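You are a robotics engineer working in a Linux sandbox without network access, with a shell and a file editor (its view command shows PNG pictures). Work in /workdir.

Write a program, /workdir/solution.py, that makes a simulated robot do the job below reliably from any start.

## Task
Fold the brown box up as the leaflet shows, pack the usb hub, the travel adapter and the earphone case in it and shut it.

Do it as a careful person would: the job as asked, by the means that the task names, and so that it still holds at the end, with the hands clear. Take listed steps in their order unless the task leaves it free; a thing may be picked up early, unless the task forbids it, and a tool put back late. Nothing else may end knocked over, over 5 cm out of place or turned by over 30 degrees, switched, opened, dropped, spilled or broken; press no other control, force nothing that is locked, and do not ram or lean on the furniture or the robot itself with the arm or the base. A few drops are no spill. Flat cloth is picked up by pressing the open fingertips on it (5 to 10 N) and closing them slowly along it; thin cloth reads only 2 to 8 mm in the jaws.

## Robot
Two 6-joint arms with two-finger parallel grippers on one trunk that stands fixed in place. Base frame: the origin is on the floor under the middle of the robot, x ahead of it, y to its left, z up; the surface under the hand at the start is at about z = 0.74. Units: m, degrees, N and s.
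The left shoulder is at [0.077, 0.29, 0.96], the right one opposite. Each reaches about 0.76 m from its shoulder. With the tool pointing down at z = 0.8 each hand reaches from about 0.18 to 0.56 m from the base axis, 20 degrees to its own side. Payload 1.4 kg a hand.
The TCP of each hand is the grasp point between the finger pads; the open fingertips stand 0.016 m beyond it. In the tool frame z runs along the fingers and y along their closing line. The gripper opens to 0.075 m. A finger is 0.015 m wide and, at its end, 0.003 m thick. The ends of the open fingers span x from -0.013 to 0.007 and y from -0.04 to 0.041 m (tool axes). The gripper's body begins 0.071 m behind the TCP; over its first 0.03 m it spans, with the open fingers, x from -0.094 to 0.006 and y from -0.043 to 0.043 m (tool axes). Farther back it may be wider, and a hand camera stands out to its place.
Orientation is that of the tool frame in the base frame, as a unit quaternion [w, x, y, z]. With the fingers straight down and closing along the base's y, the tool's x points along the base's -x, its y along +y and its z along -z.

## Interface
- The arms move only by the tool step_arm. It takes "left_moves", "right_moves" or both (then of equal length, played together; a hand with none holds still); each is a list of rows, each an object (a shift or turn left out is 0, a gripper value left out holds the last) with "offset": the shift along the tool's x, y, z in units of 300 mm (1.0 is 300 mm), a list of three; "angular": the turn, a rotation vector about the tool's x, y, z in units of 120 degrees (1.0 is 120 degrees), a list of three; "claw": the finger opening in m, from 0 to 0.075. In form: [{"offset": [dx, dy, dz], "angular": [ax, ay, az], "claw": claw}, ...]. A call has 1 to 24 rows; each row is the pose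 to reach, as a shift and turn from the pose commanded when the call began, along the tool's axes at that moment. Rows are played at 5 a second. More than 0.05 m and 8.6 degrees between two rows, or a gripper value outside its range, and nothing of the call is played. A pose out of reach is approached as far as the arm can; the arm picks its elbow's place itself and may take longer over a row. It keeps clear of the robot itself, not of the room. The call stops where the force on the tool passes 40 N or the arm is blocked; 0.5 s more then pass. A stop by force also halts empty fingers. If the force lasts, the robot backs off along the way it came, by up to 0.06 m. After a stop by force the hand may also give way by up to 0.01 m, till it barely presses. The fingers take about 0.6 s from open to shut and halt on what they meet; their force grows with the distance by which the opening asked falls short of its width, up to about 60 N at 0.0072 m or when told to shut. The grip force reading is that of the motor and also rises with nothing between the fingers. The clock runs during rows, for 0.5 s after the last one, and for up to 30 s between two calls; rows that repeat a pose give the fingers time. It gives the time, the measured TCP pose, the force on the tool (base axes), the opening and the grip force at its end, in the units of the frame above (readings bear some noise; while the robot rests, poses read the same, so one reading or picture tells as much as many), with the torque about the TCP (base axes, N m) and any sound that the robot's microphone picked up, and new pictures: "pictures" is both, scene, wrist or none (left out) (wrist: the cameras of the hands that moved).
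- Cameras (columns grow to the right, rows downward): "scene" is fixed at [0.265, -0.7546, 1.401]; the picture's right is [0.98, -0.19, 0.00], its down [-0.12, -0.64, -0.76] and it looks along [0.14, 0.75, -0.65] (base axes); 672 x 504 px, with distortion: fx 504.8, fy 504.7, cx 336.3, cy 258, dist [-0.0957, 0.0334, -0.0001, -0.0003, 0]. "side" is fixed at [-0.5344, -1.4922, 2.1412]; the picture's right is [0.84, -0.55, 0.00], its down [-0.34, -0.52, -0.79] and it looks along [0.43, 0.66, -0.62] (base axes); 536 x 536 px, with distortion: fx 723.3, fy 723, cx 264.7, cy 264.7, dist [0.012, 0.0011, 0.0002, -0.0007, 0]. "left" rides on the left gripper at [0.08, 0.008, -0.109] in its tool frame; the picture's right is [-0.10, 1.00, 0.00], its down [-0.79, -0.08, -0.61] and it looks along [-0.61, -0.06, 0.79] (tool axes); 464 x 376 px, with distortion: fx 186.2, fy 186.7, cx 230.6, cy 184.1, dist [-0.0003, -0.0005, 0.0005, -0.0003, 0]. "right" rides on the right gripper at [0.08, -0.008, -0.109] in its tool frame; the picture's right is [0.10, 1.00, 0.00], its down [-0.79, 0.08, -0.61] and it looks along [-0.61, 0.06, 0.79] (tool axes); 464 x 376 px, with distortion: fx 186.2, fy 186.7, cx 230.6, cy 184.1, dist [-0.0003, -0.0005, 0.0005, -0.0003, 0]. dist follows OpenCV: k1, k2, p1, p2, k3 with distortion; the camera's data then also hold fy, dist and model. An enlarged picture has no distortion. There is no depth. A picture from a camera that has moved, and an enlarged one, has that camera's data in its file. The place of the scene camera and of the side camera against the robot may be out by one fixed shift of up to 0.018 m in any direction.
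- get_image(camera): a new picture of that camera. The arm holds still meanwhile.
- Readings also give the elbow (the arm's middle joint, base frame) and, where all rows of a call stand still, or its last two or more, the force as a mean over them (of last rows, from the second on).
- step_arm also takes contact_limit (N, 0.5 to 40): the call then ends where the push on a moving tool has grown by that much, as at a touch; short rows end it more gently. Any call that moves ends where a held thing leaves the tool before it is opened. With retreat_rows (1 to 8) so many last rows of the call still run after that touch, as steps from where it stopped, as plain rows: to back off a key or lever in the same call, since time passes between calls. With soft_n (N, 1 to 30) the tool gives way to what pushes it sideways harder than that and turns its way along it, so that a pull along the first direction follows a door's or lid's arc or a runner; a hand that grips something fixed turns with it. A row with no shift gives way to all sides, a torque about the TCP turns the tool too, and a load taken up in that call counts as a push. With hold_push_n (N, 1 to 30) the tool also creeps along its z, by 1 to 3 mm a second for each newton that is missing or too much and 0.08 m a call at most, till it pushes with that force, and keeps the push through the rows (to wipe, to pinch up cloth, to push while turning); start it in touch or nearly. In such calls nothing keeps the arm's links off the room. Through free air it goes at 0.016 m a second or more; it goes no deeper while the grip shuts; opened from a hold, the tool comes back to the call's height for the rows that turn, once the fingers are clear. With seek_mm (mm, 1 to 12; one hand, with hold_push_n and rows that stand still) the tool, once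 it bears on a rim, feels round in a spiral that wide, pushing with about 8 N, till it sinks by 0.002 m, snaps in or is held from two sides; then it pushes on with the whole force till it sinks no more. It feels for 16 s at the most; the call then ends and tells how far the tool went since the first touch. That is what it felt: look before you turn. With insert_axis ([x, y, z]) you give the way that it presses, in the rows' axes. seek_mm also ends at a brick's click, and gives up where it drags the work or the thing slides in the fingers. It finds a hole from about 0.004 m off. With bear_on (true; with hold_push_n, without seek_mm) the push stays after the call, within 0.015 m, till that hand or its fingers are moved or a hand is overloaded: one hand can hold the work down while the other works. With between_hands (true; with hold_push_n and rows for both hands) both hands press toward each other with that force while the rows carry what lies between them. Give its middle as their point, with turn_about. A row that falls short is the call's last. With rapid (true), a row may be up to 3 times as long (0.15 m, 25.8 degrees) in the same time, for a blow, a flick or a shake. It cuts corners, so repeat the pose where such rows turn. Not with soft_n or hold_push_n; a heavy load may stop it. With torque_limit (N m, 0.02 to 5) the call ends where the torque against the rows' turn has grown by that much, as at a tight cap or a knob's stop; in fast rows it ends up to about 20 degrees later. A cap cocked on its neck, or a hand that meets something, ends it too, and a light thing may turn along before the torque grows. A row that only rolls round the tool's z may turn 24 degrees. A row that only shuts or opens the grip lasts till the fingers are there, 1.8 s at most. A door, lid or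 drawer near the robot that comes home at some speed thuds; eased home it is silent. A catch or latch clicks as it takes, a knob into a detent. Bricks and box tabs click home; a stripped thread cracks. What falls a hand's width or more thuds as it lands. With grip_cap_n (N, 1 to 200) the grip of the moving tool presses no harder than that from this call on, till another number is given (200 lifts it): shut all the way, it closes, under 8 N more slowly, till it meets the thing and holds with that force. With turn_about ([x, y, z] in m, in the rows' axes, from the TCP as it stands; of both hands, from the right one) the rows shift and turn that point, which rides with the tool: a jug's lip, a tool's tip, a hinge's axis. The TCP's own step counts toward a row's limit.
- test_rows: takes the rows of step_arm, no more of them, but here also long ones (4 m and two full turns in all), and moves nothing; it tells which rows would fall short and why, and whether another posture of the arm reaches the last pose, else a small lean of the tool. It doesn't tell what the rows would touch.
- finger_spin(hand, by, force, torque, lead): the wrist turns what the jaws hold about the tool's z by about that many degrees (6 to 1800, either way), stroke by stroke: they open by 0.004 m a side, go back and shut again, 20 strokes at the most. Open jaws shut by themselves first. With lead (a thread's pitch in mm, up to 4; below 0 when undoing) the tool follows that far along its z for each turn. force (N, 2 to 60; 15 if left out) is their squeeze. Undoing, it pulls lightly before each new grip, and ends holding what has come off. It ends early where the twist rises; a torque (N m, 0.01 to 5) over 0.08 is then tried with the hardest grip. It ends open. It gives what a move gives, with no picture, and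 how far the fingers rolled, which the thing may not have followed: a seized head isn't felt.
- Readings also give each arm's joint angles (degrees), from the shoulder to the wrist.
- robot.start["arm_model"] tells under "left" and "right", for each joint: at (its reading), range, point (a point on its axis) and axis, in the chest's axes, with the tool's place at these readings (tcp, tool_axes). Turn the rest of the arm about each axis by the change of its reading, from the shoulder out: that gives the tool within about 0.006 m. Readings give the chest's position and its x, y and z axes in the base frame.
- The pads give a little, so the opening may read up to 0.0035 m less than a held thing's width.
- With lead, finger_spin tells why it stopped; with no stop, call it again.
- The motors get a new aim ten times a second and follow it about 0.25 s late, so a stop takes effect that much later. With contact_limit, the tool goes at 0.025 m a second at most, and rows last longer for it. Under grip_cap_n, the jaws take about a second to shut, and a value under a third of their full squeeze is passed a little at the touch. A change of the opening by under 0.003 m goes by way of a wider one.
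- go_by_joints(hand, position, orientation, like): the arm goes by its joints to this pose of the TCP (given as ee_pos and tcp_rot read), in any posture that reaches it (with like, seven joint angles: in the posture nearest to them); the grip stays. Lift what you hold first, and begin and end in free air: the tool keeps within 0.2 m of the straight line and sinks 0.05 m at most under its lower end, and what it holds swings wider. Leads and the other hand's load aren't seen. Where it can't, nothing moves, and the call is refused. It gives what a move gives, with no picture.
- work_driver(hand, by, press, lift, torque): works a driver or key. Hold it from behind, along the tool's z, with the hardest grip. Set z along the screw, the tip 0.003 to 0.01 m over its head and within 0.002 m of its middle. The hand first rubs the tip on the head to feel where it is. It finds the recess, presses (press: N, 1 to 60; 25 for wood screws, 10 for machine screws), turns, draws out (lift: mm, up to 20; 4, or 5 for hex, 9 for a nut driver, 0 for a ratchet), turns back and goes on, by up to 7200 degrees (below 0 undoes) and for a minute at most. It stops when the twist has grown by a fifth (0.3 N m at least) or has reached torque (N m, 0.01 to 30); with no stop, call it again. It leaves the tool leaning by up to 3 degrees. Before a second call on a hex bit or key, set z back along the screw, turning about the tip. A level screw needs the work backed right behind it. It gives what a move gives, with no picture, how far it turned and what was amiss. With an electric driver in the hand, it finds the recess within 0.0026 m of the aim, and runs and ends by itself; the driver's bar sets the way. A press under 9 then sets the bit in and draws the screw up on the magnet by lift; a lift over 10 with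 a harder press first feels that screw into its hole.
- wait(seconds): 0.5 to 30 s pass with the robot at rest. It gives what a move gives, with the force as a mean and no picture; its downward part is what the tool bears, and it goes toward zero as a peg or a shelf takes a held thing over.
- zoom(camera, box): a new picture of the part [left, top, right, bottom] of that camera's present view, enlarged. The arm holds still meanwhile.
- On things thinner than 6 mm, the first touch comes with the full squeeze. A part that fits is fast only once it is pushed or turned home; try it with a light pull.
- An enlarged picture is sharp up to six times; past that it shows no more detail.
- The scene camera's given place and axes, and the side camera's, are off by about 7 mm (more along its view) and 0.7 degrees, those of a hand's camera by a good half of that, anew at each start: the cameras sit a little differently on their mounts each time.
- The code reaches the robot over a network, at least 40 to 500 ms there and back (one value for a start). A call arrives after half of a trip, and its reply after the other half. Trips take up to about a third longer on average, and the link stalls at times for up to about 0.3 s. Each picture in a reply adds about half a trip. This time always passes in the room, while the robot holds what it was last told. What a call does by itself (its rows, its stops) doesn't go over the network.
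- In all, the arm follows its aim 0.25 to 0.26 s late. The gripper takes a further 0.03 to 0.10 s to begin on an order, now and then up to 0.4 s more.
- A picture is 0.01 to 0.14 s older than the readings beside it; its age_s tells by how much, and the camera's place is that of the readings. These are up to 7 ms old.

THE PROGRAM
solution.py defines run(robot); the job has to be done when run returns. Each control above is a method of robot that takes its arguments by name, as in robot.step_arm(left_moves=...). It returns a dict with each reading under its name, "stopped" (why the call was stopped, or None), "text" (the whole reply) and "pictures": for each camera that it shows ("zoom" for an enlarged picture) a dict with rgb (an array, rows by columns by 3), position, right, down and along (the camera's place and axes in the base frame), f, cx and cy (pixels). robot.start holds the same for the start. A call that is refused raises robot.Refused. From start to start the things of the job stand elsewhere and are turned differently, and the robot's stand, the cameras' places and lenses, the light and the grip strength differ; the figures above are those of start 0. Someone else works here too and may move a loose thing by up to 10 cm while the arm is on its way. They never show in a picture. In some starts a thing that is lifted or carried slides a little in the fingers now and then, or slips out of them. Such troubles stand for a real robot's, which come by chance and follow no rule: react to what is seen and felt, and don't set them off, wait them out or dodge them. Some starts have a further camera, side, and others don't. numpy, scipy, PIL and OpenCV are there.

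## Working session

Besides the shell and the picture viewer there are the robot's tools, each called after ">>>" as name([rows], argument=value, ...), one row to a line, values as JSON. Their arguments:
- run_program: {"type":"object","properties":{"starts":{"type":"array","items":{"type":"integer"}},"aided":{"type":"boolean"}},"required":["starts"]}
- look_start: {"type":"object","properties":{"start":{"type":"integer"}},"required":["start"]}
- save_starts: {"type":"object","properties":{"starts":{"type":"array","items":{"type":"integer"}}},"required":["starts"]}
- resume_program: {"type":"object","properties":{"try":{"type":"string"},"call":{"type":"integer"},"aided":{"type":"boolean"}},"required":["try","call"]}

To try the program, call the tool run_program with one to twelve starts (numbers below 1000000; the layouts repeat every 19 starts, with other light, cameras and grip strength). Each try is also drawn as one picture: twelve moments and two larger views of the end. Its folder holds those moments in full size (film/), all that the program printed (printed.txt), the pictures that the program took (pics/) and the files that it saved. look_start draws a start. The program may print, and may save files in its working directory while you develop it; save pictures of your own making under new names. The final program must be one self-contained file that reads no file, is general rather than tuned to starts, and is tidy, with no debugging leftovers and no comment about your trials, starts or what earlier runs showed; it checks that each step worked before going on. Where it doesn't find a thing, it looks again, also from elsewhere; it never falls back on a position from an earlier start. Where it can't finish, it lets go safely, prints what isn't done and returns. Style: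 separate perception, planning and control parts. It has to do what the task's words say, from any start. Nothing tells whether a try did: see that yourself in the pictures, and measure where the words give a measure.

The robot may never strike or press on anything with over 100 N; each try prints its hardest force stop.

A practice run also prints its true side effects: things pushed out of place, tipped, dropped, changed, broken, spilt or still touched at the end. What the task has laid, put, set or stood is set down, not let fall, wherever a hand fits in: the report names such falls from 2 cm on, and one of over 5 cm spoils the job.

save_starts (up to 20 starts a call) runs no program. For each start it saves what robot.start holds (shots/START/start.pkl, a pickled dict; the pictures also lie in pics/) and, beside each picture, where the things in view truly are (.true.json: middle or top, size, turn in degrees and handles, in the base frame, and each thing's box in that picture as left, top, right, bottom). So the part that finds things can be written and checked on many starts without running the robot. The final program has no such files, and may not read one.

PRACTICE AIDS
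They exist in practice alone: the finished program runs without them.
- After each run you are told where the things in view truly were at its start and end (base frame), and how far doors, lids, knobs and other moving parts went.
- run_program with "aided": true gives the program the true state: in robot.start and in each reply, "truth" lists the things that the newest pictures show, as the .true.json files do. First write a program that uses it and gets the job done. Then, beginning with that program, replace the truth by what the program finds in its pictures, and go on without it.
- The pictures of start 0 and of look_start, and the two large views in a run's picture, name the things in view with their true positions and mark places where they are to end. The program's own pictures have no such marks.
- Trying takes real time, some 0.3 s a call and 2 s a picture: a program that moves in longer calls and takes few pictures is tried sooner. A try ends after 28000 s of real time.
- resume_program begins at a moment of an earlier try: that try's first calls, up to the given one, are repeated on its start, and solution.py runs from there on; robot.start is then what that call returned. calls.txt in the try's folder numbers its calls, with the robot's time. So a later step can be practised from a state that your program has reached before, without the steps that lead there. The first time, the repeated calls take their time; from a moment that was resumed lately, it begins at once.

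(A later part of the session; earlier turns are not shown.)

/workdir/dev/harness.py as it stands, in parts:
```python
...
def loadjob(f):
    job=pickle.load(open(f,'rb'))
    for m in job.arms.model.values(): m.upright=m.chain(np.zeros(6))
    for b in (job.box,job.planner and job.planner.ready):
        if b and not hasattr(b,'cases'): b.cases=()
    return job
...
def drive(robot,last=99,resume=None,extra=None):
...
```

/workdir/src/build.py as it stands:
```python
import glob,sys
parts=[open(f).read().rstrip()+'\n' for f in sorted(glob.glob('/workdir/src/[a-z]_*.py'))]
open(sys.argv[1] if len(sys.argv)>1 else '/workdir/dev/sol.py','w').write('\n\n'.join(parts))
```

```bash
cd /workdir; ls runs | tail -20; ls runs/089_start0/*.pkl runs/092_start*/*.pkl | tr '\n' ' '; python dev/rep.py 092; cat dev/dry.py; nproc
```

```text
086_start1
086_start12
086_start14
086_start16
086_start17
086_start4
086_start9
087_start0
088_start0
089_start0
090_start0
091_start0
092_start0
092_start1
092_start10
092_start3
092_start4
092_start5
093_start4
094_start1
runs/089_start0/at_399.pkl runs/089_start0/end.pkl runs/092_start0/at_113.pkl runs/092_start0/at_136.pkl runs/092_start0/at_178.pkl runs/092_start0/at_25.pkl runs/092_start0/at_259.pkl runs/092_start0/at_282.pkl runs/092_start0/at_306.pkl runs/092_start0/at_328.pkl runs/092_start0/at_348.pkl runs/092_start0/at_86.pkl runs/092_start0/end.pkl runs/092_start1/at_101.pkl runs/092_start1/at_124.pkl runs/092_start1/at_165.pkl runs/092_start1/at_216.pkl runs/092_start1/at_238.pkl runs/092_start1/at_25.pkl runs/092_start1/at_260.pkl runs/092_start1/at_284.pkl runs/092_start1/at_304.pkl runs/092_start1/at_74.pkl runs/092_start1/end.pkl runs/092_start10/at_113.pkl runs/092_start10/at_156.pkl runs/092_start10/at_214.pkl runs/092_start10/at_237.pkl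 runs/092_start10/at_25.pkl runs/092_start10/at_256.pkl runs/092_start10/at_280.pkl runs/092_start10/at_300.pkl runs/092_start10/at_64.pkl runs/092_start10/at_90.pkl runs/092_start10/end.pkl runs/092_start3/at_140.pkl runs/092_start3/at_168.pkl runs/092_start3/at_182.pkl runs/092_start3/at_244.pkl runs/092_start3/at_25.pkl runs/092_start3/at_318.pkl runs/092_start3/at_341.pkl runs/092_start3/at_361.pkl runs/092_start3/at_385.pkl runs/092_start3/at_407.pkl runs/092_start3/at_541.pkl runs/092_start3/at_571.pkl runs/092_start3/at_638.pkl runs/092_start3/at_689.pkl runs/092_start3/end.pkl runs/092_start4/at_115.pkl runs/092_start4/at_138.pkl runs/092_start4/at_192.pkl runs/092_start4/at_25.pkl runs/092_start4/at_88.pkl runs/092_start4/end.pkl runs/092_start5/at_117.pkl runs/092_start5/at_140.pkl runs/092_start5/at_183.pkl runs/092_start5/at_25.pkl runs/092_start5/at_252.pkl runs/092_start5/at_91.pkl runs/092_start5/end.pkl 092_start0 t 802 n 390 ... 1mmmmd 3BB 4bBs 5dbxBss 10cc! | last 10
      10@388 follow click_wall lock_front attempt:  a pose is out of the left arm's reach
      FAILED sol.Trouble: a pose is out of the left arm's reach
092_start1 t 926 n 435 ... 1mmmd 3BB 4bBs 5dbBs 10!d! | last 10
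      10@326 roll_wall lock_front attempt:  the front wall isn't rolled in
      10@382 stopped in row 7 (right hand): the arm was blocked; the commanded pose is no
      10@385 stopped in row 14 (right hand): the arm was blocked; the commanded pose is n
      10@390 lock_front attempt:  the tabs haven't clicked
      10@427 stopped in row 7 (right hand): the arm was blocked; the commanded pose is no
      10@430 stopped in row 14 (right hand): the arm was blocked; the commanded pose is n
      FAILED sol.Trouble: the tabs haven't clicked
092_start3 t 1520 n 744 ... 1mmmddmmmm 3B 4bbss 5dbBss 10d!!cc 11Bs 12bbbBBs 13bBBs 14!! | last 14
      10@442 stopped in row 10 (right hand): the arm was blocked; the commanded pose is n
      10@445 stopped in row 12 (right hand): the arm was blocked; the commanded pose is n
      10@448 stopped in row 13 (right hand): the arm was blocked; the commanded pose is n
      10@453 stopped in row 14 (right hand): the arm was blocked; the commanded pose is n
      10@461 lock_front attempt:  the tabs haven't clicked
      10@487 roll_wall lock_front attempt:  the front wall isn't rolled in
      10@532 stopped in row 7 (right hand): the arm was blocked (hand on something outsid
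092_start4 t 1289 n 551 ... 1mmmmd 3BB 4bss 5dbbsssss!dsssss!dsssss | last 5
      5@319 fold raise_side attempt:  the near side doesn't stay up
      5@435 fold raise_side attempt:  the near side doesn't stay up
      FAILED sol.Trouble: the near side doesn't stay up
092_start5 t 534 n 284 ... 1mmmmmmd 3BB 4bBs 5dB!s 6!! | last 6
      5@217 stopped in row 4 (left hand): the arm was blocked (hand on something outside
      5@219 send play follow sweep:  stopped in row 4 (left hand): the arm was blocked (hand on something 
      6@258 follow travel swing_ear fold_ear:  a pose is out of the left arm's reach
      6@271 follow travel swing_ear fold_ear:  a pose is out of the left arm's reach
      FAILED sol.Trouble: a pose is out of the left arm's reach
092_start10 t 770 n 347 ... 1mmdd 3BB 4bBs 5dxbBs 10cc! | last 10
      10@338 stopped in row 7 (right hand): the arm was blocked (hand on something outsid
      10@341 stopped in row 14 (right hand): the arm was blocked (hand on something outsi
      10@345 follow click_wall lock_front attempt:  a pose is out of the left arm's reach
      FAILED sol.Trouble: a pose is out of the left arm's reach
import sys,glob
from harness import *
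import geo
class DryArms(Arms):
    def links(s,h): return s.goal[h]
    def width(s,h): return s.w[h]
    def settle(s,*a,**k): pass
    def wait(s,t): s.t+=t
    def anchor(s): pass
    def claws(s,claw,cap):
        for h,w in (claw or {}).items(): s.w[h]=max(w,s.held) if cap and (cap<100 or s.held==.008) else w
    def grip(s,h,w,rows=4,**o): s.claws({h:w},o.get('grip_cap_n')); s.t+=rows/5+.8; s.calls+=1
    def play(s,paths,forces,rest=1,touching=(),claw=None,**o):
        s.claws(claw,o.get('grip_cap_n')); n=max(map(len,paths.values())); s.t+=(n+1+rest)/5+.8; s.calls+=1; s.clicks+=any(f[-1][2]<-18 for f in forces.values())*2
        fr=[f for f in traceback.extract_stack() if 'sol.py' in f.filename and f.name not in('follow','attempt')]; where='/'.join(f.name for f in fr[-3:])+':%d'%fr[-1].lineno
        for i in range(n):
            q={h:paths[h][min(i,len(paths[h])-1)] if h in paths else s.goal[h] for h in HANDS}
            c=geo.clearance(s.model,q,s.w); old=s.worst.get(where,np.full(4,999.)); s.worst[where]=np.minimum(old,c)
        for h in paths:
            j=np.degrees(np.abs(np.diff([s.goal[h]]+paths[h],axis=0)).max())
            if j>24: print('   JUMP',where,h,round(j))
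            s.goal[h],s.force[h]=paths[h][-1],forces[h][-1]
class Dry(Job):
    def look(s,h):
        s.arms.t+=.5; s.npics+=1
        if s.box.cases: s.box.either(s.box.cases[-1 if s.box.cases[0] is LID_SPRUNG else 0])
    def roll_wall(s): s.arms.held=.008; Job.roll_wall(s); s.arms.held=.003
    def picture(s,h): s.npics+=1
    def bite(s,h,c,*a): s.arms.held=(c.length+9)*MM; r=Job.bite(s,h,c,*a); s.arms.held=.003; return r
    def sweep(s,h,c,R,top): return Job.sweep(s,h,c,R,top)+4
    def move_item(s,item,m):
        g=m.grasp; R=(item.frame*g.pose).R; way=carry(item,m,Relief(s.table,s.box,[i for i in s.items if i is not item],.01)); loc=np.degrees(np.arcsin(g.pose.R[2,1]))
        s.moves.append('%s:%s h%.0f l%.0f t%.0f r%.0f->%s z%.0f'%(item.name[0],g.hand[0],heading(R),np.degrees(np.arccos(-R[2,2])),(heading(g.pose.R)+45)%90-45,loc,'box' if m.foot else '%.2f,%.2f'%tuple(m.goal[:2]),max(p.p[2] for p in way)*1000-740))
        s.arms.held=g.width; Job.move_item(s,item,m); s.arms.held=.003
    def find(s,item): pass
    def attempt(s,a): a()
    def let_go(s): raise
sol.confirm_item=lambda *a:True
class Cal:
    def learn(s,*a): return None
def dry(job,steps=None,y=None,limit=(22,18,12,12)):
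    job.__class__=Dry; a=job.arms; a.__class__=DryArms; a.w={h:0. for h in HANDS}; a.held=.003; a.t=0; a.calls=0; a.worst={}; job.npics=0; job.moves=[]; job.calibration=Cal()
    a.reply={**a.reply,'left_gripper_force':9,'right_gripper_force':9}
    if y is not None: job.station[1]=y; job.planner=Planner(a.model,job.table,job.items,job.station)
    S=job.steps(); t0=time.time()
    for i in steps or range(1,len(S)):
        if i=='ready': job.box=copy.deepcopy(job.planner.ready); continue
        try: S[i][1]()
        except Trouble as e: print('  TROUBLE',S[i][0],e,[f'{f.name}:{f.lineno}' for f in traceback.extract_tb(e.__traceback__)][-5:])
        for k,c in a.worst.items():
            if (c<limit).any(): print('   close',S[i][0],k,c.astype(int))
        a.worst={}
    print(' y %.3f'%job.station[1],'t %.0f calls %d pics %d cpu %.0f'%(a.t,a.calls,job.npics,time.time()-t0),' | '.join(job.moves))
if __name__=='__main__':
    for y in map(float,sys.argv[1:]): dry(loadjob(glob.glob('/workdir/runs/087_start0/at_*.pkl')[0]),y=y)
2
```

```bash
cd /workdir; python src/build.py; cat > dev/exp.py <<'E'
from harness import *
def run(robot):
    def extra(job): job.next=11
    drive(robot,resume='/workdir/runs/089_start0/at_399.pkl',extra=extra)
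E
cd dev; python -c "
from harness import *
j=loadjob('/workdir/runs/089_start0/at_399.pkl'); print(j.next,j.box.state*np.r_[1000,1000,np.ones(15)],j.station,[i.state for i in j.items])"
```

```text
11 [396.3  23.2  -1.4  91.   77.  102.    0.2  -0.2   0.3  88.5  87.1  87.    0.1  89.5  84.4  88.5  -0.3] [0.4 0.  0. ] [array([  0.5,   0.3, 179. ]), array([  0.4,   0.3, 182. ]), array([ 0.3,  0.3, 79. ])]
```

>>> resume_program(try="089_start0", call=399, aided=true)

```text
start 0: the program ran to its end; ended at 1407 s after 273 calls; force stops 0; side effects: none; picture: runs/095_start0/film.png
truly, at the start (base frame, m): brown box middle [0.357, -0.037, 0.741], turned 174.0 degrees; usb hub middle [0.577, 0.141, 0.749], turned -31.0 degrees; brown box inside top [0.357, -0.039, 0.743], turned 174.0 degrees; travel adapter middle [0.551, -0.027, 0.754], turned 99.0 degrees; earphone case middle [0.551, -0.166, 0.752], turned 84.0 degrees; brown box right front ear middle [0.262, 0.085, 0.741], turned to -0.0 degrees (shut 90.0, open 0.0); brown box back wall middle [0.346, -0.149, 0.741], turned to -0.0 degrees (shut 90.0, open 0.0); brown box inner wall middle [0.374, 0.131, 0.741], turned to -0.0 degrees (shut 90.0, open 0.0); brown box wall top middle [0.371, 0.103, 0.741], turned to -0.0 degrees (shut 90.0, open 0.0); brown box right back ear middle [0.239, -0.138, 0.741], turned to 0.0 degrees (shut 90.0, open 0.0); brown box front wall middle [0.368, 0.074, 0.741], turned to -0.0 degrees (shut 90.0, open 0.0); brown box lid middle [0.335, -0.256, 0.741], turned to 0.0 degrees (shut 90.0, open 0.0); brown box right lid wing middle [0.238, -0.249, 0.741], turned to 0.0 degrees (shut 90.0, open 0.0); brown box right side middle [0.25, -0.027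, 0.741], turned to -0.0 degrees (shut 90.0, open 0.0); brown box left back ear middle [0.452, -0.159, 0.741], turned to 0.0 degrees (shut 90.0, open 0.0); brown box left lid wing middle [0.431, -0.269, 0.741], turned to 0.0 degrees (shut 90.0, open 0.0)
truly, at the end (base frame, m): brown box middle [0.395, 0.033, 0.741], turned -179.0 degrees; brown box inside top [0.395, 0.032, 0.743], turned -179.0 degrees; travel adapter middle [0.426, 0.063, 0.757], turned 90.0 degrees; earphone case middle [0.358, 0.056, 0.755], turned 0.0 degrees; brown box wall top middle [0.394, 0.117, 0.793], turned to 78.7 degrees (shut 90.0, open 0.0); brown box front wall middle [0.394, 0.12, 0.767], turned to 89.6 degrees (shut 90.0, open 0.0); brown box inner wall middle [0.394, 0.113, 0.769], turned to 100.3 degrees (shut 90.0, open 0.0); brown box lid flap middle [0.394, 0.108, 0.765], turned to 85.2 degrees (shut 90.0, open 0.0); door lever middle [0.089, 0.514, 1.021], turned to -0.0 degrees (shut 0.0, open 40.0); brown box right back ear middle [0.343, -0.051, 0.767], turned to 89.8 degrees (shut 90.0, open 0.0); brown box back wall middle [0.396, -0.054, 0.767], turned to 87.7 degrees (shut 90.0, open 0.0); brown box right side middle [0.313, 0.032, 0.767], turned to 89.7 degrees (shut 90.0, open 0.0); brown box right lid wing middle [0.318, 0.028, 0.769], turned to 90.2 degrees (shut 90.0, open 0.0); brown box lid middle [0.395, 0.026, 0.789], turned to 94.6 degrees (shut 90.0, open 0.0); lattice grid middle [0.412, -0.545, 0.749], turned 0.0 degrees; brown box left back ear middle [0.449, -0.049, 0.767], turned to 89.8 degrees (shut 90.0, open 0.0)
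truly, parts that move: brown box right front ear turns from 90 (shut) to 0 (open) degrees: -0 at the start, -0 to 89.6 on the way, 89.6 at the end; brown box back wall turns from 90 (shut) to 0 (open) degrees: -0 at the start, -0.3 to 90.5 on the way, 87.7 at the end; brown box inner wall turns from 90 (shut) to 0 (open) degrees: -0 at the start, -0 to 100.3 on the way, 100.3 at the end; brown box wall top turns from 90 (shut) to 0 (open) degrees: -0 at the start, -0 to 79.5 on the way, 78.7 at the end; brown box right back ear turns from 90 (shut) to 0 (open) degrees: 0 at the start, 0 to 92.4 on the way, 89.8 at the end; brown box front wall turns from 90 (shut) to 0 (open) degrees: -0 at the start, -0 to 90.5 on the way, 89.6 at the end; brown box lid turns from 90 (shut) to 0 (open) degrees: 0 at the start, -2.3 to 94.6 on the way, 94.6 at the end; brown box right lid wing turns from 90 (shut) to 0 (open) degrees: 0 at the start, 0 to 163.9 on the way, 90.2 at the end
ok 672
```

View /workdir/runs/095_start0/film.png

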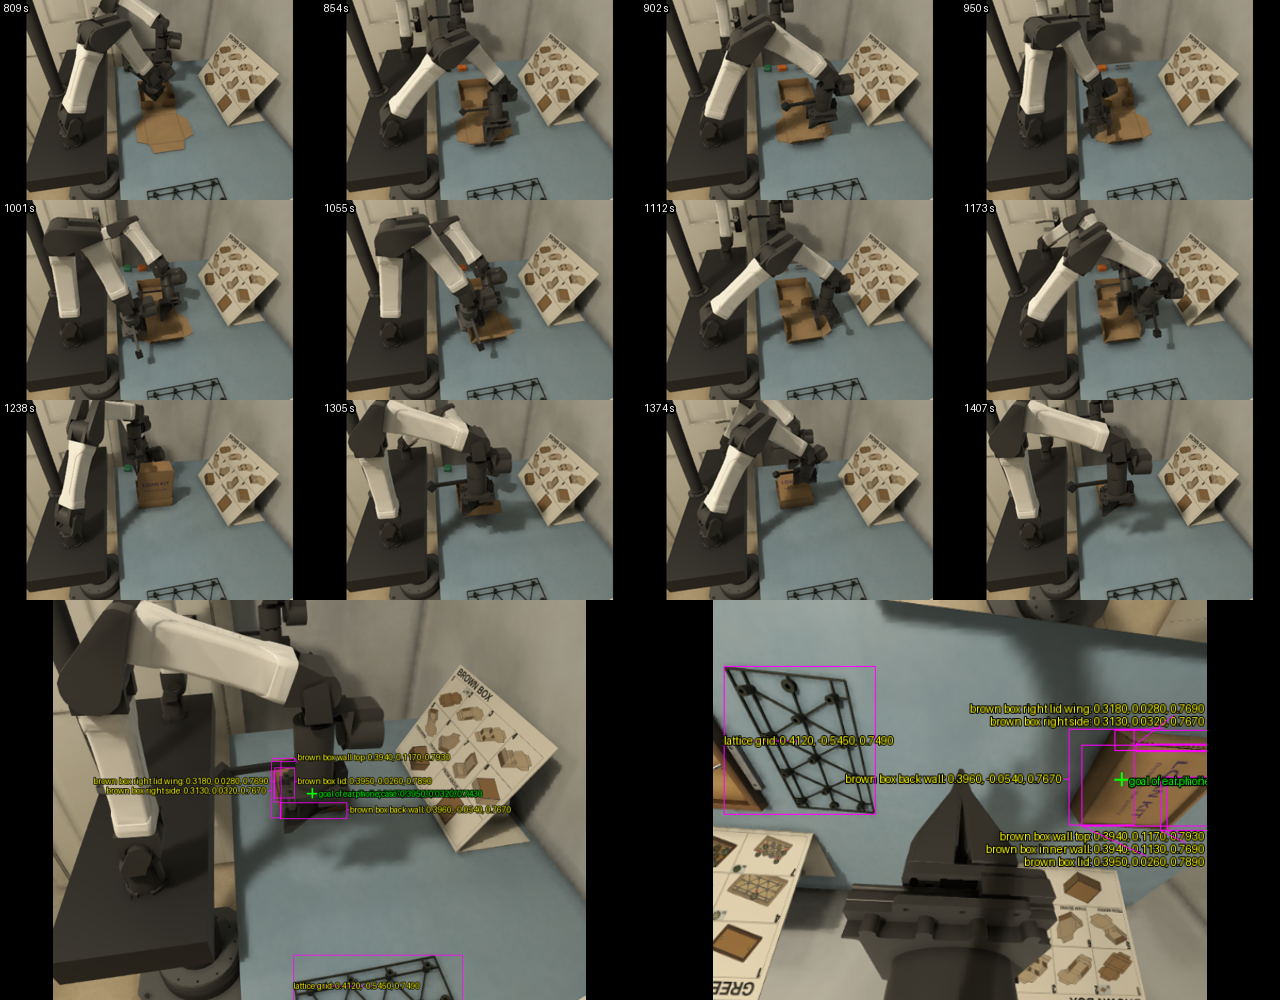

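```bash
cd /workdir; grep -v "left the tool" runs/095_start0/log.txt | cut -c1-200
```

```text
[399 810] STEP 11 fold the flap real 0 cpu 0
[404 819]  look r 395 23 -1.1 (402 24 -1) Ns=89 Fs=90 Ffe=84 in=102 a102/0.99
[412 840]  bite flap behind 13.0 (11.600000000000001, True)
[413 840]  look r 394 27 -1.0 (403 28 -1) flap=16(13) a107/0.99
[421 862]  bite flap behind 13.0 (11.100000000000001, True)
[422 862]  look r 394 29 -1.0 (403 30 -1) flap=25(24) a108/0.99
[424 864]  look r 397 28 -1.2 (403 30 -1) Ns=89 a131/0.96
[435 892]  sweep flap top 107 felt 120
[438 895]  look r 395 30 -1.1 (403 30 -1) Ns=90(89) Fs=91(89) Nfe=87 fw=91 in=102(100) flap=64(63) a72/0.97
[438 895] STEP 12 fold the near wing real 104 cpu 1
[443 907]  look r 396 28 -1.2 (403 30 -1) Fs=90 Nfe=87(90) fw=91(90) in=102 a125/0.96
[450 926]  bite near wing behind 13.0 (8.199999999999996, False)
[451 926]  look r 394 28 -1.5 (401 30 -1) flap=65(63) a127/0.95
[458 945]  bite near wing behind 13.3 (8.199999999999996, False)
[459 945]  look r 392 28 -1.6 (399 31 -1) a128/0.96
[467 966]  bite near wing behind 13.6 (6.700000000000003, True)
[468 966]  look r 392 30 -1.1 (400 31 -1) Nw=13(14) flap=65(63) a130/0.96
[476 987]  bite near wing behind 13.6 (7.099999999999994, True)
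[477 987]  look r 392 30 -0.6 (400 32 -1) Nw=23(25) flap=65(63) a129/0.96
[479 989]  look r 394 32 -1.0 (400 32 -1) Nbe=87(92) Nw=23(25) a173/0.82
[494 1023]  sweep near wing top 149 felt 155
[497 1026]  look r 395 33 1.1 (401 33 2) Fs=90(89) Nfe=87 fw=91 in=102(100) Nw=86(85) a89/0.80
[500 1030]  look r 395 34 1.4 (401 33 2) Nw=85(85) a138/0.78
[512 1055]  sweep near wing top 160 felt 164
[515 1058]  look r 395 33 1.4 (401 32 2) Nw=97(97) a93/0.73
[515 1058] STEP 13 fold the far wing real 309 cpu 3
[520 1069]  look r 395 32 1.7 (401 33 2) Ns=91 Nfe=87(90) fw=91(90) in=102 a120/0.94
[527 1086]  bite far wing behind 13.0 (10.899999999999999, False)
[528 1086]  look r 391 32 1.1 (397 33 1) Fw=3(8) a115/0.91
[536 1107]  bite far wing behind 10.6 (10.899999999999999, True)
[537 1107]  look r 387 34 -0.3 (394 35 0) Fw=12(19) a123/0.98
[545 1128]  bite far wing behind 10.6 (7.699999999999996, True)
[546 1128]  look r 382 34 -1.4 (389 36 -1) Fw=22(27) a118/0.92
[548 1130]  look r 384 35 -1.3 (389 36 -1) Fs=90 in=102(100) Nw=97(97) a162/0.87
[563 1164]  sweep far wing top 149 felt 148
[566 1167]  look r 384 36 -1.9 (390 35 -2) Ns=91(89) Fs=90(89) Nfe=87 fw=91 Fw=85(84) a85/0.89
[569 1171]  look r 384 36 -1.9 (390 35 -2) a163/0.97
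[581 1196]  sweep far wing top 155 felt 155
[584 1199]  look r 385 36 -2.0 (391 35 -2) Fw=93(91) a89/0.95
[584 1199] STEP 14 raise the back wall real 487 cpu 5
[588 1210]  look l 384 34 -1.9 (391 35 -2) Nbe=87(92) fw=91(90) a103/0.99
[592 1220]  look r 384 35 -1.9 (391 35 -2) Fs=90 a156/0.98
[607 1258]  look l 384 31 -1.7 (392 33 -1) Fs=89(89) top=77(79) bw=35(34) lid=4(-0) Nw=95(90) Fw=93(91) flap=63(55) a100/1.00
[607 1258] STEP 15 pack the items real 565 cpu 5
[607 1258]  move usb [494.  299.2 179. ] (500 304 0 z9) l head -1 lean 0 open 58 to [383.9  -7.2 178.3]
[619 1284]   now usb [382.4  -5.7 178.3] (389 -5 -1 z12)
[619 1284]  move tra [368.8 300.  182. ] (369 304 -178 z14) l head 2 lean 0 open 66 to [417.8  55.8  88.3]
[630 1307]   now tra [420.8  64.8  90.3] (424 62 88 z17)
[630 1307]  move ear [278.5 320.7  79. ] (280 323 80 z12) l head 79 lean 0 open 70 to [353.7  53.7  -1.7]
[642 1334]   now ear [349.9  56.7  -1.7] (356 57 -2 z15)
[642 1334] STEP 16 shut the lid real 643 cpu 6
[644 1338]  look l 385 32 -1.6 (392 33 -1) Nfe=87 fw=90(90) bw=35 Nw=95(90) Fw=93(91) a179/0.94
[647 1343]  look l 386 31 -1.6 (392 33 -1) Ns=89(89) bw=34(34) Fw=94 a218/0.96
[671 1403]  look l 388 31 0.4 (395 33 1) Ns=90(90) Fs=90(90) Nbe=87(90) bw=87(88) lid=92(95) Fw=94(91) flap=86(85) a151/0.99
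[671 1403] STEP 17 take the hands away real 725 cpu 7
[672 1407] END real 728
```

```bash
cd /workdir; grep -v "left the tool" runs/093_start4/log.txt | cut -c1-190 | head -70; echo; grep -v "left the tool" runs/094_start1/log.txt | cut -c1-190 | head -40
```

```text
[192 510] END real 0
[225 516]  look l 391 54 3.0 (399 46 2) Ns=12(12) Fs=84(84) a96/1.00
[229 526]   T  l [-84.9  41.6  74.2] e[-0.8  1.9 -0.8] F[0 0 0] w45 r [ 47.1 -57.7   4.1] e[-2.9 -2.7  2.1] F[  0   0 -18] w0 box 399 46 2 z0 Ns=12
[233 533]   T  l [-106.8   43.4    3.7] e[2.4 3.4 0.6] F[ 5  0 -1] w46 r [ 47.3 -57.7   4.1] e[-2.7 -2.7  2.1] F[  0   0 -18] w0 box 400 46 2 z0 Ns=12
[235 538]   T  l [-63.1  35.9  44.2] e[11.3 -4.1  4.9] F[2 0 1] w45 r [ 49.4 -56.1   4.3] e[-0.6 -1.1  2.3] F[  0   0 -18] w0 box 405 50 -1 z0 Ns=14
[237 540]   T  l [-37.4  29.9  53.6] e[ 23.3 -10.1  10. ] F[4 0 0] w45 r [ 49.5 -56.    4.3] e[-0.5 -1.   2.3] F[  0   0 -18] w0 box 405 50 -1 z0 Ns=14
[239 544]   T  l [-49.1  59.9  21.4] e[-14.4  19.9 -13.7] F[ 0  2 -4] w45 r [ 49.5 -56.    4.3] e[-0.5 -1.   2.3] F[  0   0 -18] w0 box 405 50 -1 z0 Ns=14
[241 546]   T  l [-22.8  37.2  30.9] e[ 7.6 -2.8 -0. ] F[ 2 -1 -3] w45 r [ 49.6 -56.    4.3] e[-0.4 -1.   2.3] F[  0   0 -18] w0 box 405 51 -1 z0 Ns=14
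[244 555]   T  l [-72.   43.1  43.3] e[-1.1  3.1  0.9] F[0 0 0] w45 r [ 49.7 -56.    4.4] e[-0.3 -1.   2.4] F[  0   0 -18] w0 box 405 51 -1 z0 Ns=14
[244 555]  sweep near side top 149 felt 148

[304 661] END real 0
[308 668]  look l 397 30 -1.6 (405 24 -2) Nfe=87(86) Nbe=87 in=20(21) a214/0.96
[313 679]   T  l [ -4.7 207.8  37.7] e[-4.7  0.8 -5.1] F[0 0 0] w0 r [ -7.6 -58.    1.7] e[-7.6 -2.  -0.3] F[  0   0 -18] w0 box 405 24 -2 z0 fw=0 top=2 in=21
[315 681]   T  l [ -3.1 206.6  11.5] e[-3.1 -0.4 -2.5] F[0 0 0] w0 r [ -7.7 -58.1   1.7] e[-7.7 -2.1 -0.3] F[  0   0 -18] w0 box 405 24 -2 z0 fw=0 top=2 in=21
[317 683]   T  l [  0.2 202.7   1.6] e[ 0.2 -0.3 -0.4] F[0 0 0] w0 r [ -7.7 -57.9   1.7] e[-7.7 -1.9 -0.3] F[  0   0 -18] w0 box 405 24 -2 z0 fw=0 top=2 in=21
[319 685]   T  l [ -2.1 184.9   0.9] e[-2.1 -5.1 -1.1] F[ 0 -1  0] w0 r [ -7.9 -57.9   1.7] e[-7.9 -1.9 -0.3] F[  0   0 -18] w0 box 405 24 -2 z0 fw=0 top=2 in=21
[321 687]   T  l [ -2.3 181.9   1.6] e[-2.3 -6.1 -1.4] F[ 0 -3  0] w0 r [ -7.8 -58.    1.8] e[-7.8 -2.  -0.2] F[  0   0 -18] w0 box 405 24 -2 z0 fw=-0 top=2 in=21
[323 689]   T  l [ -3.  176.5  16.9] e[-3.  -6.5 -1.1] F[ 0 -3  0] w0 r [ -7.8 -57.9   1.8] e[-7.8 -1.9 -0.2] F[  0   0 -18] w0 box 405 24 -2 z0 fw=4 top=5 in=28
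[325 691]   T  l [ -3.  167.7  31.9] e[-3.  -4.3 -4.1] F[ 0 -2  0] w0 r [ -7.9 -57.9   1.8] e[-7.9 -1.9 -0.2] F[  0   0 -18] w0 box 405 24 -2 z0 fw=10 top=8 in=32
[327 694]   T  l [ -3.3 151.6  47.2] e[-3.3 -0.4 -4.8] F[ 0 -2  0] w0 r [ -7.9 -57.9   1.8] e[-7.9 -1.9 -0.2] F[  0   0 -18] w0 box 405 24 -2 z0 fw=17 top=12 in=41
[329 696]   T  l [ -0.4 119.9  62.2] e[-0.4 -0.1  2.2] F[ 0 -2  0] w0 r [ -8.  -57.8   1.8] e[-8.  -1.8 -0.2] F[  0   0 -18] w0 box 405 24 -2 z0 fw=53 top=9 in=32
[331 698]   T  l [  0.1 140.4  49.1] e[0.1 0.  0.8] F[ 0 -2  0] w48 r [ -8.  -57.7   1.8] e[-8.  -1.7 -0.2] F[  0   0 -18] w0 box 405 24 -2 z0 fw=56 top=6 in=27
[333 700]   T  l [ -0.3 122.1  54.8] e[-0.3 -2.3 -2.5] F[ 0 -2  0] w48 r [ -8.  -57.7   1.8] e[-8.  -1.7 -0.2] F[  0   0 -18] w0 box 405 24 -2 z0 fw=72 top=5 in=27
[335 702]   T  l [  0.1 106.9  56.9] e[ 0.1 -1.4 -2.4] F[ 0 -2  0] w48 r [ -8.  -57.8   1.8] e[-8.  -1.8 -0.2] F[  0   0 -18] w0 box 405 24 -2 z0 fw=84 top=5 in=27
[337 704]   T  l [ 0.1 98.  56.8] e[ 0.1  1.2 -0.2] F[ 0 -2  0] w48 r [ -8.  -57.8   1.7] e[-8.  -1.8 -0.3] F[  0   0 -18] w0 box 405 24 -2 z0 fw=90 top=7 in=28
[339 706]   T  l [ 0.  91.7 55.1] e[0.  5.3 2. ] F[ 0 -2 -1] w48 r [ -8.  -57.8   1.7] e[-8.  -1.8 -0.3] F[  0   0 -18] w0 box 405 24 -2 z0 fw=92 top=15 in=39
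[341 708]   T  l [-0.6 89.1 53.6] e[-0.6  8.8  5.6] F[ 0 -2 -2] w48 r [ -8.  -57.8   1.7] e[-8.  -1.8 -0.3] F[  0   0 -18] w0 box 405 24 -2 z0 fw=94 top=24 in=43
[343 710]   T  l [ 0.3 82.  51.4] e[0.3 3.6 7.6] F[ 0 -3 -4] w46 r [ -8.1 -57.6   1.7] e[-8.1 -1.6 -0.3] F[  0   0 -18] w0 box 405 24 -2 z0 fw=94 top=39 in=42
[345 712]   T  l [ 1.2 80.3 52.4] e[ 1.2  2.5 12.9] F[ 0 -4 -6] w45 r [ -8.1 -57.6   1.7] e[-8.1 -1.6 -0.3] F[  0   0 -18] w0 box 405 24 -2 z0 fw=94 top=40 in=43
[347 714]   T  l [ 1.  78.1 52.7] e[ 1.  -1.6 19.8] F[ 0 -4 -7] w40 r [ -8.1 -57.7   1.9] e[-8.1 -1.7 -0.1] F[  0   0 -18] w0 box 405 24 -2 z0 fw=94 top=42 in=43
[349 715]   T  l [ 1.6 74.5 54.1] e[ 1.6 -7.4 26.9] F[ 0 -4 -7] w30 r [ -8.1 -57.6   1.8] e[-8.1 -1.6 -0.2] F[  0   0 -18] w0 box 405 24 -2 z0 fw=93 top=45 in=43
[351 717]   T  l [ 2.3 71.3 54.3] e[  2.3 -11.7  31.3] F[ 0  0 -3] w20 r [ -8.1 -57.6   1.8] e[-8.1 -1.6 -0.2] F[  0   0 -18] w0 box 405 24 -2 z0 fw=93 top=46 in=43
[353 721]   T  l [ 3.1 74.3 54.6] e[ 3.1 -8.7 33.6] F[ 0  0 -4] w0 r [ -8.1 -57.5   1.8] e[-8.1 -1.5 -0.2] F[  0   0 -18] w0 box 405 24 -2 z0 fw=92 top=56 in=28
```

```bash
cd /workdir; cat dev/views.py; for s in 0 1 3 4 5 10; do echo == $s; awk '/STEP 4/,/STEP 6/' runs/092_start$s/log.txt | grep -v "left the tool" | cut -c1-130 | head -24; done
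```

```text
"""which views tell a crease's angle? prints the worst sigma over some angles and the least silhouette difference to wrong angles"""
from harness import *
import sys,itertools
job=loadjob('/workdir/runs/092_start0/at_%s.pkl'%sorted(int(f[3:-4]) for f in os.listdir('/workdir/runs/092_start0') if f.startswith('at_'))[2])
class Fake(Picture):
    cam=None
    def __init__(s,hand,pose,w):
        s.model=job.arms.model[hand]; s.focal=vec(186,186); s.centre=vec(231,184); s.shape=(376,464); s.cam=pose*TIP.inv()*s.model.mount
        s.clear=cv2.erode(1-s.draw(finger_solids(w),s.model.mount),np.ones((9,9)),borderValue=0)>0
        v,u=np.indices(s.shape); g=s.ground(np.c_[u.ravel(),v.ravel()]); s.clear&=((g[:,0]>.19)&(g[:,0]<.68)&(g[:,1]<.36)&(g[:,1]>-.4)).reshape(s.shape)
    camera=property(lambda s:s.cam)
sol.card_edges=lambda p,at,out,r:(np.zeros(len(at)),np.ones(len(at),bool),np.ones(len(at),bool))
def rate(pic,base,name,angles,loose,wrong):
    sig=0; diff=1e9
    for a in angles:
        b=Box(.395,.05,0)
        for k,v in base.items(): b.expect(k,v,loose.get(k,1.5))
        b.expect(name,a,25); b.loosen(.006,2)
        st,_,cov,n,_=sol.fit_box(b,pic,pic.cam,(.002,.008),(2,)); i=3+CREASES.index(name); sig=max(sig,np.sqrt(cov[i,i]))
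        m=pic.draw(b.solids(),pic.cam)&pic.clear
        for w in wrong:
            if abs(w-a)>=25: s=b.state.copy(); s[i]=w; diff=min(diff,int(((pic.draw(b.solids(s),pic.cam)&pic.clear)!=m).sum()))
    return sig,diff
def search(title,hands,base,name,angles,loose,wrong,xs,ys,zs,Rs,top=4):
    job.box=Box(.395,.05,0); out=[]
    for h,x,y,z,(lx,ly,hd) in itertools.product(hands,xs,ys,zs,Rs):
        pose=job.pose((x,y,z),rx(lx)@ry(ly)@rz(hd)@DOWN)
        if not job.arms.model[h].reaches(pose,.15) or pose(gripper_points(0))[:,0].min()<.19: continue
        s,d=rate(Fake(h,pose,0),base,name,angles,loose,wrong); out.append((round(s,1),d,h[0],x,y,z,lx,ly,hd))
    print(title); 
    for o in sorted(out,key=lambda o:o[0]+600/(o[1]+1))[:top]: print('   ',o)
if __name__=='__main__':
  Rs=[(0,0,0),(0,-15,0),(0,0,-90),(0,0,-45),(0,0,45),(-22,0,-90)]
  for k in (1,-1):
    e=END[k]; base={'inner wall':18,e+' front ear':0,e+' back ear':0,**({'far side':86} if k<0 else {})}
    search(e+' side small',['left'],base,e+' side',(7,22,45),{},(5,14,30,47,70),(-90,-40,10,60),(-40,0,40),(75,),Rs)
    search(e+' side big',['left'],base,e+' side',(84,),{e+' front ear':15,e+' back ear':15},(14,47),(-90,-40,10,60),(-40,0,40),(75,),Rs)
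  base={'inner wall':18,'far side':86,'near side':86}
  for k in (1,-1):
    for h,p in (('left','front'),('right','back')):
        search('%s %s ear'%(END[k],p),[h],base,'%s %s ear'%(END[k],p),(-40,-10,85),{},(-40,-10,40,85),(-60,0,60),[SIDE[h]*y for y in (30,80)],(80,),[(0,0,0),(0,0,-60*SIDE[h]),(0,0,-90*SIDE[h]),(0,0,-120*SIDE[h]),(0,0,60*SIDE[h])],3)
== 0
[136 253] STEP 4 raise the far side real 341 cpu 9
[138 257]  look l 362 23 -0.4 (370 23 0) a89/1.00
[145 275]  bite far side behind 13.0 (14.5, False)
[146 275]  look l 362 23 -0.5 (370 23 0) Fs=9(8) a88/1.00
[154 296]  bite far side behind 10.5 (8.0, True)
[155 296]  look l 360 22 0.0 (364 22 0) Fs=28(17) a81/0.98
[157 298]  look l 362 23 0.7 (364 22 0) Fs=31(17) Fbe=-5(0) a95/1.00
[175 337]  sweep far side top 149 felt 148
[178 340]  look l 358 24 1.3 (363 26 2) Fs=86(83) a98/1.00
[178 340] STEP 5 raise the near side real 471 cpu 10
[178 340]  drag [395.  20.   0.]
[185 358]  look l 389 25 0.6 (398 24 1) Fs=84(82) in=19(20) a92/0.95
[190 368]  look l 389 25 0.4 (398 24 1) a88/1.00
[197 387]  bite near side behind 13.0 (10.899999999999999, False)
[198 387]  look l 389 25 0.3 (398 24 1) Ns=2(16) a79/0.98
[201 393]   MSG stopped in row 5 (left hand): the force on the tool passed its limit at 40 N (the readings are from after the stop
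[205 399]  bite near side behind 10.6 (None, None)
[206 399]  look l 389 24 0.0 (397 24 0) Ns=10(16) a79/1.00
[214 420]  bite near side behind 10.6 (5.399999999999999, True)
[215 420]  look l 392 23 -0.2 (400 23 0) Ns=25(24) Fs=83(82) a79/1.00
[217 422]  look l 392 22 -0.2 (400 23 0) Ns=30(24) Nbe=-5(0) a87/1.00
[233 460]  sweep near side top 149 felt 147
[236 463]  look l 398 25 -2.5 (405 26 -3) Ns=84(84) Nfe=-4(-4) Nbe=-6(-4) a80/1.00
[239 467]  look l 398 25 -2.8 (405 26 -3) a88/1.00
== 1
[124 237] STEP 4 raise the far side real 320 cpu 9
[126 242]  look l 357 22 1.2 (366 16 1) a87/1.00
[133 260]  bite far side behind 13.0 (12.700000000000003, False)
[134 260]  look l 357 22 1.3 (366 16 1) Fs=12(6) a81/0.99
[142 282]  bite far side behind 10.5 (9.600000000000001, True)
[143 282]  look l 354 22 2.8 (358 14 2) Fs=30(16) a74/0.96
[145 284]  look l 355 24 3.0 (358 14 2) Fs=36(16) Fbe=-5(0) a88/0.99
[162 324]  sweep far side top 149 felt 148
[165 327]  look l 349 23 4.2 (356 18 4) Fs=85(81) in=21(21) a97/1.00
[165 327] STEP 5 raise the near side real 451 cpu 10
[165 327]  drag [395.  30.   0.]
[173 347]  look l 389 30 1.8 (399 23 1) Fs=83(81) Fbe=-2 in=21(21) a94/0.94
[178 357]  look l 390 30 1.7 (399 23 1) a85/1.00
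[185 376]  bite near side behind 13.0 (12.700000000000003, False)
[186 376]  look l 389 30 1.5 (398 23 1) Ns=13(14) a83/1.00
[194 397]  bite near side behind 10.5 (6.800000000000004, True)
[195 397]  look l 391 30 1.6 (400 23 1) Ns=24(24) a81/1.00
[197 400]  look l 390 28 1.4 (400 23 1) Ns=29(24) Fs=81(80) Nfe=-2(0) Nbe=-4(0) a84/1.00
[213 436]  sweep near side top 149 felt 149
[216 440]  look l 397 32 -1.6 (406 27 -2) Ns=86(84) Nfe=-6(-7) Nbe=-5(-7) a79/1.00
[216 440] STEP 6 fold in a far ear real 642 cpu 11
== 3
[182 349] STEP 4 raise the far side real 474 cpu 23
[184 353]  look l 360 63 -0.1 (365 58 -1) a90/1.00
[191 370]  bite far side behind 13.0 (12.0, False)
[192 370]  look l 361 63 0.1 (364 58 -1) Fs=15(5) a75/0.99
[199 388]  bite far side behind 10.5 (8.299999999999997, False)
[200 388]  look l 359 61 1.8 (357 57 0) Fs=27(10) a81/0.95
[202 390]  look l 360 67 2.2 (357 57 0) Fs=33(10) Fbe=-5(0) a90/0.97
[217 425]  sweep far side top 149 felt 147
[220 428]  look l 353 63 3.7 (354 60 2) Fs=82(79) Fbe=-5(-1) a99/1.00
[223 431]  look l 353 55 3.2 (354 60 2) Fbe=-3(-1) a107/0.96
[241 464]  sweep far side top 154 felt 154
[244 467]  look l 352 62 3.8 (353 62 3) Fs=88(85) Ffe=-2(-7) Fbe=-3(-7) a88/0.91
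[244 467] STEP 5 raise the near side real 677 cpu 24
[244 467]  drag [395.  60.   0.]
[252 486]  look l 391 67 1.8 (396 61 1) Fs=86(85) Fbe=-4 a101/0.98
[257 495]  look l 393 67 1.7 (396 61 1) Fbe=-6 a86/1.00
[264 513]  bite near side behind 13.0 (12.0, False)
[265 513]  look l 391 69 1.7 (395 61 1) Ns=7(13) Fs=86(85) a87/0.97
[273 533]  bite near side behind 10.5 (7.0, True)
[274 533]  look l 392 68 1.4 (396 61 1) Ns=24(23) a87/0.99
[276 535]  look l 392 67 1.7 (396 61 1) Ns=30(23) Nbe=-6(0) Fbe=-7 a94/1.00
[290 568]  sweep near side top 149 felt 157
[293 571]  look l 401 72 -3.3 (405 67 -4) Ns=52(52) Ffe=-4(-7) Fbe=-7(-7) a85/0.99
[296 574]  look l 401 71 -3.2 (405 67 -4) Ffe=-4 Nbe=-4(0) a68/0.97
== 4
[138 311] STEP 4 raise the far side real 359 cpu 9
[140 316]  look l 358 53 2.6 (369 47 2) a86/1.00
[147 337]  bite far side behind 13.0 (16.900000000000006, False)
[148 337]  look l 359 52 2.9 (366 48 2) Fs=18(7) a79/0.99
[150 340]  look l 360 57 3.2 (366 48 2) Fs=25(7) Ffe=-3(0) Fbe=-5(0) a96/0.99
[166 382]  sweep far side top 149 felt 148
[169 386]  look l 355 61 5.2 (363 52 4) Fs=83(81) a93/0.96
[172 391]  look l 356 54 5.1 (363 52 4) a172/0.97
[189 429]  sweep far side top 153 felt 151
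[192 433]  look l 354 57 5.2 (363 53 5) Fs=86(85) Ffe=-3(-4) Fbe=-1(-4) a96/0.98
[192 433] STEP 5 raise the near side real 552 cpu 10
[192 433]  drag [395.  50.   0.]
[200 456]  look l 387 53 2.9 (400 47 2) a101/0.97
[205 467]  look l 391 54 3.3 (400 47 2) Fs=85(84) a79/1.00
[212 488]  bite near side behind 13.0 (9.600000000000001, False)
[213 488]  look l 387 55 3.3 (398 47 2) Fbe=-3(-4) a81/1.00
[220 510]  bite near side behind 11.9 (9.899999999999999, False)
[221 510]  look l 388 54 3.1 (399 46 2) Ns=22(12) Fbe=-3 a77/1.00
[223 513]  look l 390 56 2.8 (399 46 2) Ns=26(12) Nfe=-3(0) Nbe=-9(0) Fbe=-3(-4) a95/1.00
[236 550]  sweep near side top 149 felt 153
[239 554]  look l 395 61 0.3 (404 51 -1) Ns=47(14) Nfe=-2(0) Ffe=-3(-4) a86/0.98
[242 559]  look l 394 58 0.0 (404 51 -1) Ns=27(14) Ffe=-3 Nbe=-9(0) a71/0.99
[256 597]  sweep near side top 165 felt 164
[259 601]  look l 400 66 -2.5 (409 54 -3) Ns=48(14) Ffe=-3(-4) a86/0.98
== 5
[140 250] STEP 4 raise the far side real 312 cpu 9
[142 254]  look l 356 44 2.9 (362 45 3) a84/0.99
[149 271]  bite far side behind 13.0 (10.5, False)
[150 271]  look l 358 44 3.1 (363 44 3) Fs=12(4) a83/0.99
[158 291]  bite far side behind 11.0 (11.199999999999996, True)
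[159 291]  look l 356 40 3.9 (357 42 4) Fs=29(15) a76/0.95
[161 294]  look l 356 47 4.6 (357 42 4) Fs=33(15) Ffe=-4(0) Fbe=-5(0) a87/0.99
[180 333]  sweep far side top 149 felt 148
[183 336]  look l 352 41 4.8 (356 43 4) Fs=87(84) Ffe=-6(-5) Fbe=-5(-5) a98/1.00
[183 336] STEP 5 raise the near side real 433 cpu 10
[183 336]  drag [395.  50.   0.]
[191 355]  look l 391 52 1.6 (397 52 2) Ffe=-6(-5) Fbe=-4 a95/0.97
[196 363]  look l 392 51 1.5 (397 52 2) Fs=85(84) a84/1.00
[204 384]  bite near side behind 13.0 (11.899999999999999, True)
[205 384]  look l 390 52 1.4 (396 52 2) Ns=20(20) Fbe=-4(-5) a76/1.00
[207 386]  look l 390 52 1.5 (396 52 2) Ns=26(20) Nfe=-3(0) Nbe=-5(0) a89/1.00
[217 409]   MSG stopped in row 4 (left hand): the arm was blocked (hand on something outside); the commanded pose is now the measu
[219 410]  LET GO  line 1190, in send <-  line 1198, in play <-  line 1223, in follow <-  line 1543, in sweep sol.Trouble: stopped
[229 429]  look l 410 54 -6.3 (414 59 -7) Ns=41(46) Fbe=-4 a70/0.99
[231 431]  look l 410 56 -6.8 (414 59 -7) Fbe=-4(-5) a83/1.00
[249 465]  sweep near side top 149 felt 148
[252 468]  look l 413 66 -8.5 (417 61 -8) Ns=87(87) Nfe=-1(-12) Nbe=-5(-12) a70/0.90
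[252 468] STEP 6 fold in a far ear real 638 cpu 12
== 10
[113 225] STEP 4 raise the far side real 304 cpu 9
[115 229]  look l 368 57 3.3 (367 62 4) a91/1.00
[122 248]  bite far side behind 13.0 (13.799999999999997, False)
[123 248]  look l 369 57 4.2 (366 62 4) Fs=17(14) a85/0.98
[131 270]  bite far side behind 10.5 (7.299999999999997, True)
[132 270]  look l 367 55 4.4 (363 60 5) Fs=29(23) a81/0.99
[134 273]  look l 367 60 4.6 (363 60 5) Fs=34(23) Fbe=-5(0) a92/0.99
[153 316]  sweep far side top 149 felt 148
[156 320]  look l 363 57 5.2 (361 63 6) Fs=86(84) a97/1.00
[156 320] STEP 5 raise the near side real 441 cpu 10
[156 320]  drag [395.  55.   0.]
[164 340]  look l 388 53 2.3 (388 58 3) a97/0.96
[169 350]  look l 389 52 2.4 (388 58 3) a91/1.00
[172 356]   MSG stopped in row 1 (left hand): the force on the tool passed its limit at 40 N (the readings are from after the stop
[176 362]  bite near side behind 13.0 (None, None)
[177 362]  look l 388 53 2.3 (388 58 3) Ns=6(0) a80/1.00
[184 382]  bite near side behind 13.0 (10.799999999999997, False)
[185 382]  look l 389 52 2.0 (390 57 3) Ns=2(16) a79/0.99
[193 404]  bite near side behind 10.7 (8.0, True)
[194 404]  look l 394 51 1.4 (395 56 2) Ns=29(24) Fs=85(83) a84/1.00
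[196 407]  look l 395 49 1.5 (395 56 2) Nfe=-2(0) Nbe=-5(0) a87/0.99
[211 444]  sweep near side top 149 felt 148
[214 447]  look l 402 52 -1.0 (401 59 -1) Ns=87(85) Nfe=-9(-10) Nbe=-6(-10) a84/0.99
[214 447] STEP 6 fold in a far ear real 649 cpu 11
```

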